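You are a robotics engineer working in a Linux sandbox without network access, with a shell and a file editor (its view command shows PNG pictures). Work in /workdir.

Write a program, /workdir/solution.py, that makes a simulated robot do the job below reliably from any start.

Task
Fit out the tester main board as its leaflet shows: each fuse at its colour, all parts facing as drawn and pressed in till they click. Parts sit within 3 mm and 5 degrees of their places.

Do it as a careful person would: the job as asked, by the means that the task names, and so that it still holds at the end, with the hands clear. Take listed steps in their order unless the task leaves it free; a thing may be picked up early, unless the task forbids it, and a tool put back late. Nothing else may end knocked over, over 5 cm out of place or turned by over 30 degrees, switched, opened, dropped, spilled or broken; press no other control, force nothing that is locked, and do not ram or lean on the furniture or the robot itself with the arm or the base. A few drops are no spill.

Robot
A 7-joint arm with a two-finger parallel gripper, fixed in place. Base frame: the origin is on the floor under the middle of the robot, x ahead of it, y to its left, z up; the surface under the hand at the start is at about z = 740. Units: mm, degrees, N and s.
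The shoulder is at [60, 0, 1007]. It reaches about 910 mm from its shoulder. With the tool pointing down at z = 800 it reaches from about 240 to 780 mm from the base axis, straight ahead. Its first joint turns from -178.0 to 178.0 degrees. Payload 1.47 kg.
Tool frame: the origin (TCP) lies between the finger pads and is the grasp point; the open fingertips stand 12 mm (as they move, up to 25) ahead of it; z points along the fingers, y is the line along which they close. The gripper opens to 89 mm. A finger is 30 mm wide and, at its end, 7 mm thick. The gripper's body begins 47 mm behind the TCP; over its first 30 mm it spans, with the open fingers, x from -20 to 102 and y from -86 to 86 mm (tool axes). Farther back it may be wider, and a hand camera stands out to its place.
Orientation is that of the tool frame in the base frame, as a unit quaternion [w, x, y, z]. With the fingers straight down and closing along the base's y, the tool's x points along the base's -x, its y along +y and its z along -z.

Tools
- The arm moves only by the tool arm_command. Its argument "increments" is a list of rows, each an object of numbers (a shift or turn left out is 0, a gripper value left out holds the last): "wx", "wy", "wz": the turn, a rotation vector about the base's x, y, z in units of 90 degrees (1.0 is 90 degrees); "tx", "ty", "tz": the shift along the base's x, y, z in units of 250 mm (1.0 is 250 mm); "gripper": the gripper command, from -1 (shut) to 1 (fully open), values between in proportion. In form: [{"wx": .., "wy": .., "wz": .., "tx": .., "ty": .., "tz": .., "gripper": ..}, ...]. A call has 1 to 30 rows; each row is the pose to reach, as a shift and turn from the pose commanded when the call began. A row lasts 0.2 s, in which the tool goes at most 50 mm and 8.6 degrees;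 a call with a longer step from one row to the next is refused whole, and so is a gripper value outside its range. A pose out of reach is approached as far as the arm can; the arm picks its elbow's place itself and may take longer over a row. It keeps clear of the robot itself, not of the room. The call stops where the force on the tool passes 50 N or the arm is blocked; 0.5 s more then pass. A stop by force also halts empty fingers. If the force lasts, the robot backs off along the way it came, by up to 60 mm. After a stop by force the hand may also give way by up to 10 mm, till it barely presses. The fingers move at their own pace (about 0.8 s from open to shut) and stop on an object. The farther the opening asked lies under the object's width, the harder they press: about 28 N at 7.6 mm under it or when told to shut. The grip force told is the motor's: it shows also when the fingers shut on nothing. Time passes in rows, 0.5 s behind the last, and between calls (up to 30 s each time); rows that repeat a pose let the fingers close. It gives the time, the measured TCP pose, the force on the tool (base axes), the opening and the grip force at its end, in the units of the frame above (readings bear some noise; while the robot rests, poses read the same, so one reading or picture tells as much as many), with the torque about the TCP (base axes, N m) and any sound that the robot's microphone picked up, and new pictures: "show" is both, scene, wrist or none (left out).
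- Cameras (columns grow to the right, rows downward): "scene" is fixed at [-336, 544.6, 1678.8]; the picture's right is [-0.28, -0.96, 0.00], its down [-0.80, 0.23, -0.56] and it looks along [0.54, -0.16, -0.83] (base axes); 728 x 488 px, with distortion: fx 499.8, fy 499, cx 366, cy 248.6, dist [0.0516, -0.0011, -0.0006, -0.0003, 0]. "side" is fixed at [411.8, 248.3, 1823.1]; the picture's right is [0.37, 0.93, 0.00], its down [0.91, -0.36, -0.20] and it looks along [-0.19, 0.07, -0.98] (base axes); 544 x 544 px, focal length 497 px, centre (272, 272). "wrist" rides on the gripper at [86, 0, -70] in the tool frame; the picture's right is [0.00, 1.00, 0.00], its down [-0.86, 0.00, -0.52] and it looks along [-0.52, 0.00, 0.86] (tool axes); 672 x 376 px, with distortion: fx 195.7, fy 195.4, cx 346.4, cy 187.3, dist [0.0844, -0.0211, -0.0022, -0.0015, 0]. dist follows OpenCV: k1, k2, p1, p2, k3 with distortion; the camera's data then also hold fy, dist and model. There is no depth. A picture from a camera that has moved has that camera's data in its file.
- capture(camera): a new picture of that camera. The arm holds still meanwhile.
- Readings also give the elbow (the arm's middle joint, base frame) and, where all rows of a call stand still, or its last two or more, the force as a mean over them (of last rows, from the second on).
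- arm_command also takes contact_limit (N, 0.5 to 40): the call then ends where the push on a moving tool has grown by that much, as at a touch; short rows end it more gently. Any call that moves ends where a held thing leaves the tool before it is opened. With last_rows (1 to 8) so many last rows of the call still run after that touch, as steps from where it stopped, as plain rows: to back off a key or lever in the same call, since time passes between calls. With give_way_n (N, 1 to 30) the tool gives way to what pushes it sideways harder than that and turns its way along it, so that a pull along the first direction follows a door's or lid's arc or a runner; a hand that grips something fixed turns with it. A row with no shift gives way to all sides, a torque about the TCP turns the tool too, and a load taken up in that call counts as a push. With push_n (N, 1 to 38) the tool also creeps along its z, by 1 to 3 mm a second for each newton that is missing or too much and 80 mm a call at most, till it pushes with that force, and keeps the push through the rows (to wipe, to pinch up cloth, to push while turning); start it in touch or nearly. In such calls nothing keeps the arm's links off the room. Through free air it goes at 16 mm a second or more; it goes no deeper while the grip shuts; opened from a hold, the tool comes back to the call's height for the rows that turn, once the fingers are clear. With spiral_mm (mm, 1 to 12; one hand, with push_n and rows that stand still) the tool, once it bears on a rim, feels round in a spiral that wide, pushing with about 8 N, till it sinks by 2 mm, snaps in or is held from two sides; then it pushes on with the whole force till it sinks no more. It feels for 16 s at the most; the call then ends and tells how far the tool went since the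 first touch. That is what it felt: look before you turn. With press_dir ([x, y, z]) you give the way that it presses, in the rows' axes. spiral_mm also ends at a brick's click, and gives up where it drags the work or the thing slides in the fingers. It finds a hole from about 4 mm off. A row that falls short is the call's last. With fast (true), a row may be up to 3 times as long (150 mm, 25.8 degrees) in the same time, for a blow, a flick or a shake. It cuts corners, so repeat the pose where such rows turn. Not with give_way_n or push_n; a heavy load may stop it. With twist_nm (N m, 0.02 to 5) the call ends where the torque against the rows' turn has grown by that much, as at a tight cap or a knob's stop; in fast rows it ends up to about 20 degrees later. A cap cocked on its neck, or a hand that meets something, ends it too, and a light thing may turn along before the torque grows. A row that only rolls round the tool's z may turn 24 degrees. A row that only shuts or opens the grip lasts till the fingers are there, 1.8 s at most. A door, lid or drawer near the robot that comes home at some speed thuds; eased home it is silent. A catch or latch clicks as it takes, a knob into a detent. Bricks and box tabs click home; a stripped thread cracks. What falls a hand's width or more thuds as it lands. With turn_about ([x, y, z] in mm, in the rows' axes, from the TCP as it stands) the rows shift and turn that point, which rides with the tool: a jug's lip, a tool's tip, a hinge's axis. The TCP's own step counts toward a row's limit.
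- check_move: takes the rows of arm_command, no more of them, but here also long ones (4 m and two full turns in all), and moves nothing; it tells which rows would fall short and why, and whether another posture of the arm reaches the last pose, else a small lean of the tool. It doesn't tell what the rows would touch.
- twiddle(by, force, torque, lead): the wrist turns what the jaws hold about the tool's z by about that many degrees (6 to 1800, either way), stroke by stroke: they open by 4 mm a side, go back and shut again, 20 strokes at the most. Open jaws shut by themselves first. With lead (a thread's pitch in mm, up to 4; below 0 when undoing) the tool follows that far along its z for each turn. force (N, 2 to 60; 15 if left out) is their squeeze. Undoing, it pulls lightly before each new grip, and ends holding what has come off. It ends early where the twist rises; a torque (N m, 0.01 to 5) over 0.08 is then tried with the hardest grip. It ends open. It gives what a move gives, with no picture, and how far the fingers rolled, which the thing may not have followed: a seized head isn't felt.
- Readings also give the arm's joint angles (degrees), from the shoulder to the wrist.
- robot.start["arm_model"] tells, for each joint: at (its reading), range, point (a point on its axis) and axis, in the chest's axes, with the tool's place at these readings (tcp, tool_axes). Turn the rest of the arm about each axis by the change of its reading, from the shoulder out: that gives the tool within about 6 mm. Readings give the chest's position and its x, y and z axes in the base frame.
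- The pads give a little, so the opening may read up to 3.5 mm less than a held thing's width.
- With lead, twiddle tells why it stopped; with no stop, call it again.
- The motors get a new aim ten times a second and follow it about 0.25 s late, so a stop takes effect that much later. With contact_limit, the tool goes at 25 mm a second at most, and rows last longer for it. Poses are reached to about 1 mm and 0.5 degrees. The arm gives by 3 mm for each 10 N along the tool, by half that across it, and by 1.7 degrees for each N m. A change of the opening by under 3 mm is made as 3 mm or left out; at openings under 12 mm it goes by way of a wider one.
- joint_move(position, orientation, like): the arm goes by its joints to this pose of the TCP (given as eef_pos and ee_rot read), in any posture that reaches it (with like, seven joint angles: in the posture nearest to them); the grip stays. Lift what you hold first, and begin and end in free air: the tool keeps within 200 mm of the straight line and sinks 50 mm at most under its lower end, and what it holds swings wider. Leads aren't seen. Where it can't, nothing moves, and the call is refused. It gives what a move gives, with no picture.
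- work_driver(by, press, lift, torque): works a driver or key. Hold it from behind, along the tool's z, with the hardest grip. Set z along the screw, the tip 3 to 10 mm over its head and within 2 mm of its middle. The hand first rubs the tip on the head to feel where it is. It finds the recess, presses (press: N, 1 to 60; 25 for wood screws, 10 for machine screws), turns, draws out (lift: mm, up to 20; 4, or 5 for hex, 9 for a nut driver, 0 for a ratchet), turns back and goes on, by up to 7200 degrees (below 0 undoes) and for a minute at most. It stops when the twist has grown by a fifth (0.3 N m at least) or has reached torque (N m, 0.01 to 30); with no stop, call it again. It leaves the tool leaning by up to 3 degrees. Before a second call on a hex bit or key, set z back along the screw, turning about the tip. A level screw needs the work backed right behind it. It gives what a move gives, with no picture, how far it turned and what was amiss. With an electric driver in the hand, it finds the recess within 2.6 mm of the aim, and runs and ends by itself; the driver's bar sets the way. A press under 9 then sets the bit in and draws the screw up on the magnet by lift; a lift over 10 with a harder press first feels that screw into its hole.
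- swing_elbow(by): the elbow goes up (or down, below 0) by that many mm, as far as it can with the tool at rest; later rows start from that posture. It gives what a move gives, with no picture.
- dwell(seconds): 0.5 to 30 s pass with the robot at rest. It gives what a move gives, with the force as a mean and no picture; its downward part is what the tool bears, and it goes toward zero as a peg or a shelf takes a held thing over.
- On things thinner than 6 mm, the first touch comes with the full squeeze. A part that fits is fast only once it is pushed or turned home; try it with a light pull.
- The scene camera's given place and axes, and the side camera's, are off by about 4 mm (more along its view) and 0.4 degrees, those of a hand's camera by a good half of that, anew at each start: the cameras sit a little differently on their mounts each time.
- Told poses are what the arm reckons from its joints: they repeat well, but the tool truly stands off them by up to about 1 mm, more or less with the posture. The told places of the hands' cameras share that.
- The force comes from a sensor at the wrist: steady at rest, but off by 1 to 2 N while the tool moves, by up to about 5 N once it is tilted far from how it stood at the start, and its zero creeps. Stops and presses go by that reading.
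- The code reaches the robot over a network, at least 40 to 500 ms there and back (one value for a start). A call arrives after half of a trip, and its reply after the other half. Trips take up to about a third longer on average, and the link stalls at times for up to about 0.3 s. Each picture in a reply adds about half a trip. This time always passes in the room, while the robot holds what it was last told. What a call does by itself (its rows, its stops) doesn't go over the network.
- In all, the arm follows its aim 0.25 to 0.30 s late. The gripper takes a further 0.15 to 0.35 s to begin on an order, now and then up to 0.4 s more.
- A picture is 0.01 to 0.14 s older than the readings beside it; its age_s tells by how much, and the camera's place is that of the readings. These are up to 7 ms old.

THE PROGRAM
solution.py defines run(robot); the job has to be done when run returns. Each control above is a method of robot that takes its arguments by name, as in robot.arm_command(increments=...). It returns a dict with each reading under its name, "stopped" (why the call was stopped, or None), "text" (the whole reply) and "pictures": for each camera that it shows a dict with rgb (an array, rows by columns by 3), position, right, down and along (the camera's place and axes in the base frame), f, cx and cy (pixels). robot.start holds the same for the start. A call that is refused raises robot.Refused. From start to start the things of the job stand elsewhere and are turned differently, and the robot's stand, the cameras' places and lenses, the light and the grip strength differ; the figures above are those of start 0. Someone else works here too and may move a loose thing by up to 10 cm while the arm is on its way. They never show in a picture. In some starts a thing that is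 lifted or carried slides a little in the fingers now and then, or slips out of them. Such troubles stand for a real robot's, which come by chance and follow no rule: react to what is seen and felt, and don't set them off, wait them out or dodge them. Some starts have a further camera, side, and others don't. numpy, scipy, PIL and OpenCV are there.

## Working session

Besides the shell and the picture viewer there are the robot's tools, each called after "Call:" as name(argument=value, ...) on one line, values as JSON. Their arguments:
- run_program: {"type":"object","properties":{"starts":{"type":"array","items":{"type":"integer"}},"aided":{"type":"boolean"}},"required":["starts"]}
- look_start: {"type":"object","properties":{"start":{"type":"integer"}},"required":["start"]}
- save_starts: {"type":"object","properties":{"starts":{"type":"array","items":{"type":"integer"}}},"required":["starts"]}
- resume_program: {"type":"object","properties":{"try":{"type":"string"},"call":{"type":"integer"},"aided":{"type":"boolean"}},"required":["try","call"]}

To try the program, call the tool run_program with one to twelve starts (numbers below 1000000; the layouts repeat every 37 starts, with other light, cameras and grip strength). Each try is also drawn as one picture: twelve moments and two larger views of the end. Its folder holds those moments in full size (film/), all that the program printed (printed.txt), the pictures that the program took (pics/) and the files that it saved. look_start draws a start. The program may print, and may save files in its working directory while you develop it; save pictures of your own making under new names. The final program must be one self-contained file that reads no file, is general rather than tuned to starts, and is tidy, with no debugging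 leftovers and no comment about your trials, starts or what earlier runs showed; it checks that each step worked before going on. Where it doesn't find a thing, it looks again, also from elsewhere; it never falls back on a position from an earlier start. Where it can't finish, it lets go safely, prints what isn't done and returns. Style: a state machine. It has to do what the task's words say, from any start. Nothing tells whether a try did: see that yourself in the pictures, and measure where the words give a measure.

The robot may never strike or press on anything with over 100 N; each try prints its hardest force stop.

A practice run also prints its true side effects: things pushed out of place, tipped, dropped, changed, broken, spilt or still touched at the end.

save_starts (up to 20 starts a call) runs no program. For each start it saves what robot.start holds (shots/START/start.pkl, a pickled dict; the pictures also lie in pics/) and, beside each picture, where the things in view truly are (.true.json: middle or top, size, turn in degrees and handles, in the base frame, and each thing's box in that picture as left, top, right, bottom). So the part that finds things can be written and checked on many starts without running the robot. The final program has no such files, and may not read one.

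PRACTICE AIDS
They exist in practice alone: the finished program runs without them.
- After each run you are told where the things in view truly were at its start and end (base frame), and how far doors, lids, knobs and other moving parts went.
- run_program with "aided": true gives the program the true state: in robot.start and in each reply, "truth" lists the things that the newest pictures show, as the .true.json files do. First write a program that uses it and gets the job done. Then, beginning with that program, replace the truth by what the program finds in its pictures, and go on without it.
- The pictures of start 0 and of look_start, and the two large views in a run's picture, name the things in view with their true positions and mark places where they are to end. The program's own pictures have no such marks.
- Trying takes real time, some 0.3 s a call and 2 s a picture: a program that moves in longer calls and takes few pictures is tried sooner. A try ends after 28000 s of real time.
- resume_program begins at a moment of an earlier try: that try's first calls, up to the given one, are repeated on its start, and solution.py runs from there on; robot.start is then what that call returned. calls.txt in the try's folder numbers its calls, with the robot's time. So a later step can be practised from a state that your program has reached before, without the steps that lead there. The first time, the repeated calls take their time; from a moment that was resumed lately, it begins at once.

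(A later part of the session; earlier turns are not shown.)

```bash
cd /workdir; wc -l src/*.py; ls runs | tail -20
```

```text
    78 src/10_math.py
    42 src/15_paint.py
    26 src/16_paint.py
    94 src/20_shape.py
   111 src/22_models.py
    46 src/24_relief.py
   224 src/30_view.py
   117 src/32_bench.py
   298 src/34_parts.py
   296 src/40_arm.py
   311 src/50_plan.py
   414 src/60_job.py
  2057 total
015_start5
015_start7
015_start8
016_start8
017_start8
018_start7
019_start7
020_start7
021_start7
022_start1
022_start13
022_start20
022_start9
023_start9
024_start9
025_start20
026_start20
027_start20
027_start5
027_start7
```

```bash
cd /workdir; cat src/60_job.py
```

```text
# ---------------------------------------------------------------- the job

BOARD_HEIGHT = 754
TABLE_VIEWS = [((side * x, y, 205), 20 * (-1) ** (x // 120), 25)
               for side, y in ((1, -120), (-1, 30)) for x in range(-360, 361, 120)]
BOARD_VIEWS = [((-60, 0, 165), 90, 0), ((-60, -130, 200), 0, 45), ((60, -130, 200), 0, 45),
               ((60, 0, 165), -90, 0), ((0, 40, 170), 0, 0)]


def viewpoint(eye, yaw, lean):
    """The tool's pose that has the camera at `eye`; at yaw 0 that is on the leaflet's side of the hand."""
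    R = about(Z, yaw) @ about(X, lean) @ about(Z, -90) @ DOWNWARD
    return pose(R, eye - R @ LENS[:3, 3])


def close_viewpoints(point):
    """Poses of the tool from which the camera sees a point from near by."""
    tools = np.array([viewpoint(point, yaw, lean) for yaw in range(0, 360, 30) for lean in (-10, 15, 40)])
    rays = 140 * unit(np.array([(side, -0.15, 1) for side in (-0.45, 0.45)])) @ LENS[:3, :3].T
    return np.concatenate([tools @ pose(p=-ray) for ray in rays])


def on_board(part):
    return abs(part.middle[0]) < 150 and -92 < part.middle[1] < 120


def beside(part, others):
    return any(other is not part and norm(other.middle - part.middle) < 75 for other in others)


class Job:
    """The state machine: each state is a method that gives the next state."""
    MOST_TROUBLES, MOST_SURVEYS, MOST_MOVES, MOST_ROCKS = 40, 12, 12, 120

    def __init__(self, robot):
        self.robot, self.arm, self.scene = robot, Arm(robot), Scene()
        self.steps, self.suspects = list(STEPS), []
        self.plan, self.way_back, self.offset = None, None, np.eye(4)
        self.troubles = self.setbacks = self.surveys = self.tries = self.checks = self.rocks = 0
        self.surveyed = self.holding = False

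    def run(self):
        state = self.find_board
        while state:
            try:
                state = state()
            except (Trouble, self.robot.Refused) as trouble:
                print(f"{state.__name__}: {trouble}")
                self.troubles, self.setbacks = self.troubles + 1, self.setbacks + 1
                state = self.recover if self.troubles < self.MOST_TROUBLES + 3 else None
        undone = [f"{len(seats)} {kind.name}" for kind in KINDS if (seats := self.scene.free_seats(kind))]
        print("Not fitted: " + ", ".join(undone) if undone else "All parts are fitted.")

    # ------------------------------------------------------------ looking

    def relief(self):
        return self.arm.relief(self.scene.bodies(*[self.plan.part] if self.holding else []))

    def tour(self, stations, shift=(0, 0, 0)):
        """Views from some stations, or from as near to each as the arm gets."""
        views, relief, changes = [], self.relief(), grid(range(-60, 240, 30), (0, -50, 50, -100, 100))
        self.arm.rise(relief)
        self.arm.grip(89)
        for eye, yaw, lean in stations:
            inward = unit((self.arm.model.shoulder - eye) * (1, 1, 0))
            tools = [viewpoint(np.add(eye, shift) + pull * inward, yaw + spin, lean) for pull, spin in changes]
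            if self.arm.aim(tools, relief, abs(changes) @ (1 / 25, 1 / 100 if lean == 25 else 1 / 15)):
                views.append(self.arm.look())
        return views

    def circle(self, point, count=3):
        """Close views of a point from different sides."""
        views, relief, tools = [], self.relief(), close_viewpoints(point)
        self.arm.rise(relief)
        self.arm.grip(89)
        while len(views) < count and len(tools) and self.arm.aim(tools, relief):
            views.append(self.arm.look())
            tools = tools[unit((tools @ LENS)[:, :3, 3] - point) @ unit(views[-1].eye - point) < 0.8]
        return views

    def find_board(self):
        """Finds the board roughly in the first pictures, else in more that the hand takes all round."""
        views = [View.of(picture, np.eye(4)) for picture in self.robot.start["pictures"].values()]
        start, axis = self.arm.tool, self.arm.model.shoulder * (1, 1, 0)
        for angle in (0, 30, -30, 60, -60, 90, -90):
            if angle:
                goal = pose(about(Z, angle), axis) @ pose(p=-axis) @ start
                self.arm.swing_to(goal, np.add(self.robot.start["joint angles"], angle * np.eye(7)[0]))
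                views.append(self.arm.look())
            board = spot_board(views, BOARD_HEIGHT)
            if board is not None:
                self.arm.use_bench(board)
                return self.survey
        print("The board was not found.")

    def settle_frames(self, views):
        """Fixes the colour balance, the camera's seat and the bench frame from the first views."""
        gain = GREY / np.median(np.concatenate([table_colours(view) for view in views]), 0)
        for view in views:
            balance(view, gain)
        board, mount, agreement = calibrate(views, slide_to_fit(views, BOARD, np.eye(4), 10))
        self.arm.use_bench(self.arm.bench @ board)
        if agreement < 0.6:
            raise Trouble("the board does not show clearly")
        self.arm.gain, self.arm.mount = gain, mount
        for view in views:
            view.camera = inv(board) @ view.camera @ mount

    def survey(self):
        """Looks over the whole bench, each time from other places, and lists the loose things anew."""
        self.surveys += 1
        if self.surveys > self.MOST_SURVEYS:
            return self.finish
        shift = about(Z, 137 * self.surveys) @ (35, 0, -15) * (self.surveys > 1)
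        views = self.tour(TABLE_VIEWS + BOARD_VIEWS, shift)
        if self.arm.gain is None:
            self.settle_frames(views)
        self.scene.start_over(views)
        self.surveyed, self.setbacks, self.suspects = True, 0, []
        return self.choose

    def examine(self):
        """Looks closely at a place where things may not be as they were thought to be."""
        point = self.suspects.pop()
        self.scene.revise(self.circle(point), point)
        return self.choose

    # ------------------------------------------------------------ deciding

    def next_plan(self, due):
        """The first good plan for the parts on the board and those that are due, else the best one."""
        loose = [part for part in self.scene.loose() if part.moves < self.MOST_MOVES
                 and (self.rocks < self.MOST_ROCKS or not self.scene.wedged(part))]
        seats = {part: self.scene.open_seats(part) for part in due}
        planners = [Planner(self.arm, self.scene, part, True) for part in loose if on_board(part)]
        planners += [Planner(self.arm, self.scene, part) for part in loose if seats.get(part) and not on_board(part)]
        best = None
        for planner in planners:
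            best = best_plan([best, planner.find_picks().plan(seats.get(planner.part, []))])
            if best and best.score > -1.5:
                return best
        if not best or best.score < -6:
            neighbours = [part for part in loose if part.moves < 2 and beside(part, [each.part for each in planners])]
            plans = [Planner(self.arm, self.scene, part, True).find_picks().shifting(8) for part in neighbours]
            plans += [way(planner) for planner in planners for way in (Planner.fetching, Planner.dragging)]
            best = best_plan([best] + plans)
        return best

    def choose(self):
        """Picks the next thing to do, going by the leaflet's steps."""
        if self.troubles >= self.MOST_TROUBLES:
            return self.finish
        if self.suspects:
            return self.examine
        lost = any(self.scene.missing(kind) > 0 for step in self.steps for kind in step)
        if lost and not self.surveyed or self.setbacks >= 3:
            return self.survey
        while self.steps and not any(map(self.scene.free_seats, self.steps[0])):
            self.steps.pop(0)
        if not self.steps:
            return self.check
        for part in self.scene.loose():
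            seat = self.scene.seat_under(part)
            if seat is not None and not part.pressed:
                self.plan = Plan(part, np.zeros((), GRASP), seat, seat, (None, None))
                return self.press
        self.plan = self.next_plan([part for part in self.scene.loose() if part.kind in self.steps[0]])
        if not self.plan:
            self.tries += 1
            if self.tries < 3:
                return self.survey
            self.steps, self.tries = self.steps[1:], 0
        elif self.plan.part.doubtful:
            self.suspects.append(self.plan.part.middle)
            self.plan.part.examined = True
        else:
            return self.approach
        return self.choose

    # ------------------------------------------------------------ handling a part

    def approach(self):
        """Goes over the part and makes sure that it still lies there."""
        arm, part, grasp, relief = self.arm, self.plan.part, self.plan.grasp, self.relief()
        part.failed_grasps.append(part.pose @ grasp["pose"])
        arm.rise(relief)
        arm.grip(grasp["opening"])
        if not arm.travel(arm.over(backed(part.pose @ grasp["pose"]), relief), self.plan.pick_posture, relief):
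            self.setbacks += 0.5
            return self.choose
        before = part.pose
        if not self.scene.confirm(part, arm.look()):
            self.suspects.append(part.middle)
            part.failed_grasps.pop()
            self.setbacks += 0.5
            return self.choose
        if norm((part.pose - before)[:3, 3]) > 2.5 or angle_between(part.pose, before) > 6:
            part.failed_grasps.pop()
            return self.choose
        return getattr(self, self.plan.manner)

    def loosen(self):
        """Rocks a wedged fuse on each fingertip in turn; that holds the foam down and walks the fuse out."""
        arm, part, grasp = self.arm, self.plan.part, self.plan.grasp
        tool = lifted(part.pose @ grasp["pose"], -2.5)
        self.suspects.append(part.middle)
        self.rocks += 1
        if arm.ease_to(lifted(tool, -1.5), 4) > 4.5:
            raise Trouble(f"the fingers met something on their way to the {part.kind.name}")
        for side in (1, -1) * 3:
            arm.grip(0)
            if abs(arm.width - grasp["width"] - 1) > 3:
                raise Trouble(f"the fingers missed the {part.kind.name}")
            self.rocks += 1
            for share in (1 / 3, 2 / 3, 1):
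                if arm.line(lifted(rocked(tool, side * share * Planner.ROCK), -3.5), 5):
                    break
            fingers_forced = arm.width > grasp["width"] + 0.9
            arm.grip(grasp["opening"])
            if not fingers_forced:
                break
            arm.line(lifted(tool, 1.5), 5)
            arm.line(lifted(tool, -1.5), 5)
        arm.line(backed(arm.tool), 8)
        part.failed_grasps.clear()
        return self.choose

    def drag(self):
        """Slides a part along under the tips of the shut fingers."""
        arm, plan, part = self.arm, self.plan, self.plan.part
        self.suspects.append(part.middle)
        part.moves += 1
        if not 1 < arm.ease_to(lifted(part.pose @ plan.grasp["pose"], -5), 3, Z) < 8:
            raise Trouble(f"the fingertips missed the {part.kind.name}")
        held = inv(part.pose) @ arm.tool
        arm.nudge(-1.5 * Z)
        arm.line(plan.goal @ held, 6, contact_limit=9)
        self.scene.put(part, arm.tool @ inv(held))
        self.suspects[-1], self.tries = part.middle, 0
        arm.line(lifted(arm.tool, 30), 8)
        return self.choose

    def pick(self):
        arm, part, grasp = self.arm, self.plan.part, self.plan.grasp
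        tool = part.pose @ grasp["pose"]
        if arm.ease_to(tool, 4) > 2.5:
            raise Trouble(f"the fingers met something on their way to the {part.kind.name}")
        arm.grip(0)
        if arm.width < 4:
            raise Trouble(f"the fingers missed the {part.kind.name}")
        grasp["pose"] = inv(part.pose) @ arm.tool
        self.way_back = Plan(part, grasp, part.pose, None, (arm.joints, arm.joints))
        self.holding, self.surveyed, self.tries, part.moves = True, False, 0, part.moves + 1
        arm.load = apply(inv(grasp["pose"]), part.shape.skin(4.5)[0])
        planner = Planner(arm, self.scene, part)
        slide = planner.slide_out()
        if slide[:2].any():
            arm.line(pose(p=slide) @ arm.tool, 4, contact_limit=6)
        clear = backed(arm.tool)
        if all(arm.line(clear, 6, contact_limit=7) for _ in range(2)):
            raise Trouble(f"the {part.kind.name} did not come up")
        if abs(arm.width - grasp["width"] + 0.3) < 2 or np.isnan(grasp["width"]):
            return self.carry
        grasp["width"] = np.nan
        self.plan = planner.holding(self.plan).shifting() or self.way_back
        return self.carry

    def carry(self):
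        plan, relief = self.plan, self.relief()
        if not self.arm.travel(self.arm.over(backed(plan.goal @ plan.grasp["pose"]), relief), plan.place_posture, relief):
            raise Trouble(f"there is no way to carry the {plan.part.kind.name}")
        return self.set_down if np.isnan(plan.grasp["width"]) or plan is self.way_back else self.align

    def align(self):
        """Sees how the part sits in the fingers and, over a seat, just where the board is."""
        arm, plan, part = self.arm, self.plan, self.plan.part
        view, tool = arm.look(fingers_hidden=False), arm.tool
        bodies = self.scene.bodies(part) + [(finger_shape(round(arm.width)), tool)]
        expected = tool @ inv(plan.grasp["pose"])
        fit = fit_in_hand(part.kind, view, bodies, expected, tool)
        if fit.quality < 0.6 * part.kind.believable:
            if plan.seat is not None:
                raise Trouble(f"the {part.kind.name} does not show in the fingers")
            self.suspects.append(plan.goal[:3, 3])
            return self.set_down
        grasp = inv(fit.pose) @ tool
        slid = norm((grasp - plan.grasp["pose"])[:3, 3]) > 3 or angle_between(grasp, plan.grasp["pose"]) > 7
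        plan.grasp["pose"], arm.load = grasp, apply(inv(grasp), part.shape.skin(4.5)[0])
        if slid:
            self.tries += 1
            planner = Planner(arm, self.scene, part, True).holding(plan)
            self.plan = self.tries < 4 and planner.plan([] if plan.seat is None else [plan.seat]) or self.way_back
            return self.carry
        if plan.seat is None:
            return self.set_down
        patch = view.patch(plan.seat[:3, 3], 100, 1.2).against(bodies + [(part.shape, fit.pose)])
        self.offset = align_edges(BOARD, [patch], np.eye(4), FREE[:2], (2, 2))[0]
        return self.insert

    def insert(self):
        """Lowers the pins into their slots, feeling for them if need be, and pushes till the part clicks."""
        arm, plan, part = self.arm, self.plan, self.plan.part
        home = self.offset @ plan.goal @ plan.grasp["pose"]
        pins, floor = -part.shape.bounds[0, 2], home[2, 3]
        entered = floor + min(pins / 2 + 2, 7)
        if arm.ease_to(lifted(home, pins + 3), 4, Z) > 4:
            raise Trouble(f"something is in the way of the {part.kind.name}")
        arm.nudge((lifted(home, pins + 1.5) - arm.tool)[:3, 3])
        clicks, zero = arm.clicks, arm.force
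        arm.push_down(entered, 8, zero)
        if arm.clicks == clicks and arm.tool[2, 3] > entered:
            arm.feel_in()
        if arm.clicks == clicks and arm.tool[2, 3] < floor + pins - 1.5:
            arm.push_down(floor - 3, 30, zero)
        if arm.clicks > clicks or arm.tool[2, 3] < entered:
            self.release()
            if arm.clicks == clicks:
                return self.press
            part.seat, self.setbacks = plan.seat, 0
            return self.choose
        self.tries += 1
        if self.tries > 2:
            if part.fit.lead < 250:
                part.pose, self.way_back.goal = part.pose @ HALF_TURN, self.way_back.goal @ HALF_TURN
                self.way_back.grasp["pose"] = HALF_TURN @ self.way_back.grasp["pose"]
            raise Trouble(f"the {part.kind.name} does not go in")
        if arm.line(lifted(arm.tool, 30), 12):
            raise Trouble(f"the {part.kind.name} did not come up")
        return self.align

    def press(self):
        """Presses a part that stands in its seat home with the shut fingers."""
        arm, part, seat, relief = self.arm, self.plan.part, self.plan.seat, self.relief()
        part.pressed = True
        arm.rise(relief)
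        arm.grip(0)
        top = seat[:3, 3] + (part.shape.bounds[1, 2] + finger_tip(0)) * Z
        if arm.aim(pose(about(Z, np.arange(0, 360, 90)) @ DOWNWARD, top), relief, (0, 1, 0, 1)):
            goal = pose(arm.tool[:3, :3], top)
            arm.ease_to(lifted(goal, 8), 4)
            arm.nudge(np.zeros(3))
            clicks = arm.clicks
            arm.push_down(top[2] - 3, 32, arm.force)
            if arm.clicks > clicks or abs(arm.tool[2, 3] - top[2]) < 1.6:
                part.seat, part.pose = seat, seat
            arm.line(lifted(arm.tool, 30), 12)
        if part.seat is None:
            self.suspects.append(part.middle)
        return self.choose

    def set_down(self):
        plan = self.plan
        left = self.arm.ease_to(lifted(plan.goal @ plan.grasp["pose"], -4), 3)
        if left > 12 and plan is not self.way_back:
            raise Trouble(f"something is in the way of the {plan.part.kind.name}")
        self.release()
        if np.isnan(plan.grasp["width"]) or plan is self.way_back:
            self.suspects.append(plan.part.middle)
        return self.choose

    def release(self):
        """Lets go of the part at the plan's goal and draws the hand away."""
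        arm, plan = self.arm, self.plan
        arm.grip(max(plan.grasp["span"], arm.width) + Planner.RELEASE)
        self.holding, self.tries, arm.load = False, 0, arm.load[:0]
        self.scene.put(plan.part, plan.goal)
        if arm.line(backed(arm.tool), 8) or arm.rise(self.relief()):
            raise Trouble("stopped while drawing the hand away")

    def recover(self):
        """Takes a held part back to where it lay; otherwise draws the hand away, to look at the place."""
        arm, place = self.arm, self.arm.tool[:3, 3] * (1, 1, 0)
        if self.holding and arm.width > 4:
            self.suspects.append(self.plan.goal[:3, 3])
            if self.plan is not self.way_back:
                self.plan = self.way_back
                return self.carry
            arm.ease_to(lifted(arm.tool, TABLE - arm.tool[2, 3]), 3)
        if self.holding:
            self.scene.drop(self.plan.part)
        self.holding, arm.load = False, arm.load[:0]
        if arm.width > 4:
            arm.grip(arm.width + 6)
        arm.line(backed(arm.tool), 8)
        if not self.surveys or self.arm.gain is None:
            return self.survey
        self.suspects.append(place)
        return self.choose

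    # ------------------------------------------------------------ ending

    def check(self):
        """Looks the board over; parts that do not show in their seats count as loose again."""
        self.checks += 1
        views = self.tour(BOARD_VIEWS)
        wrong = [part for part in self.scene.parts if part.seat is not None and not self.scene.in_seat(part, views)]
        for part in wrong:
            print(f"A {part.kind.name} does not sit right.")
            part.seat, part.pressed = None, False
            self.suspects.append(part.middle)
        self.steps = list(STEPS)
        return self.choose if wrong and self.checks < 3 else self.finish

    def finish(self):
        """Takes the open hand well clear of the board."""
        self.arm.rise(self.relief())
        self.arm.grip(89)
        self.arm.line(lifted(self.arm.tool, max(0, 150 - self.arm.tool[2, 3])))


def run(robot):
    Job(robot).run()
```

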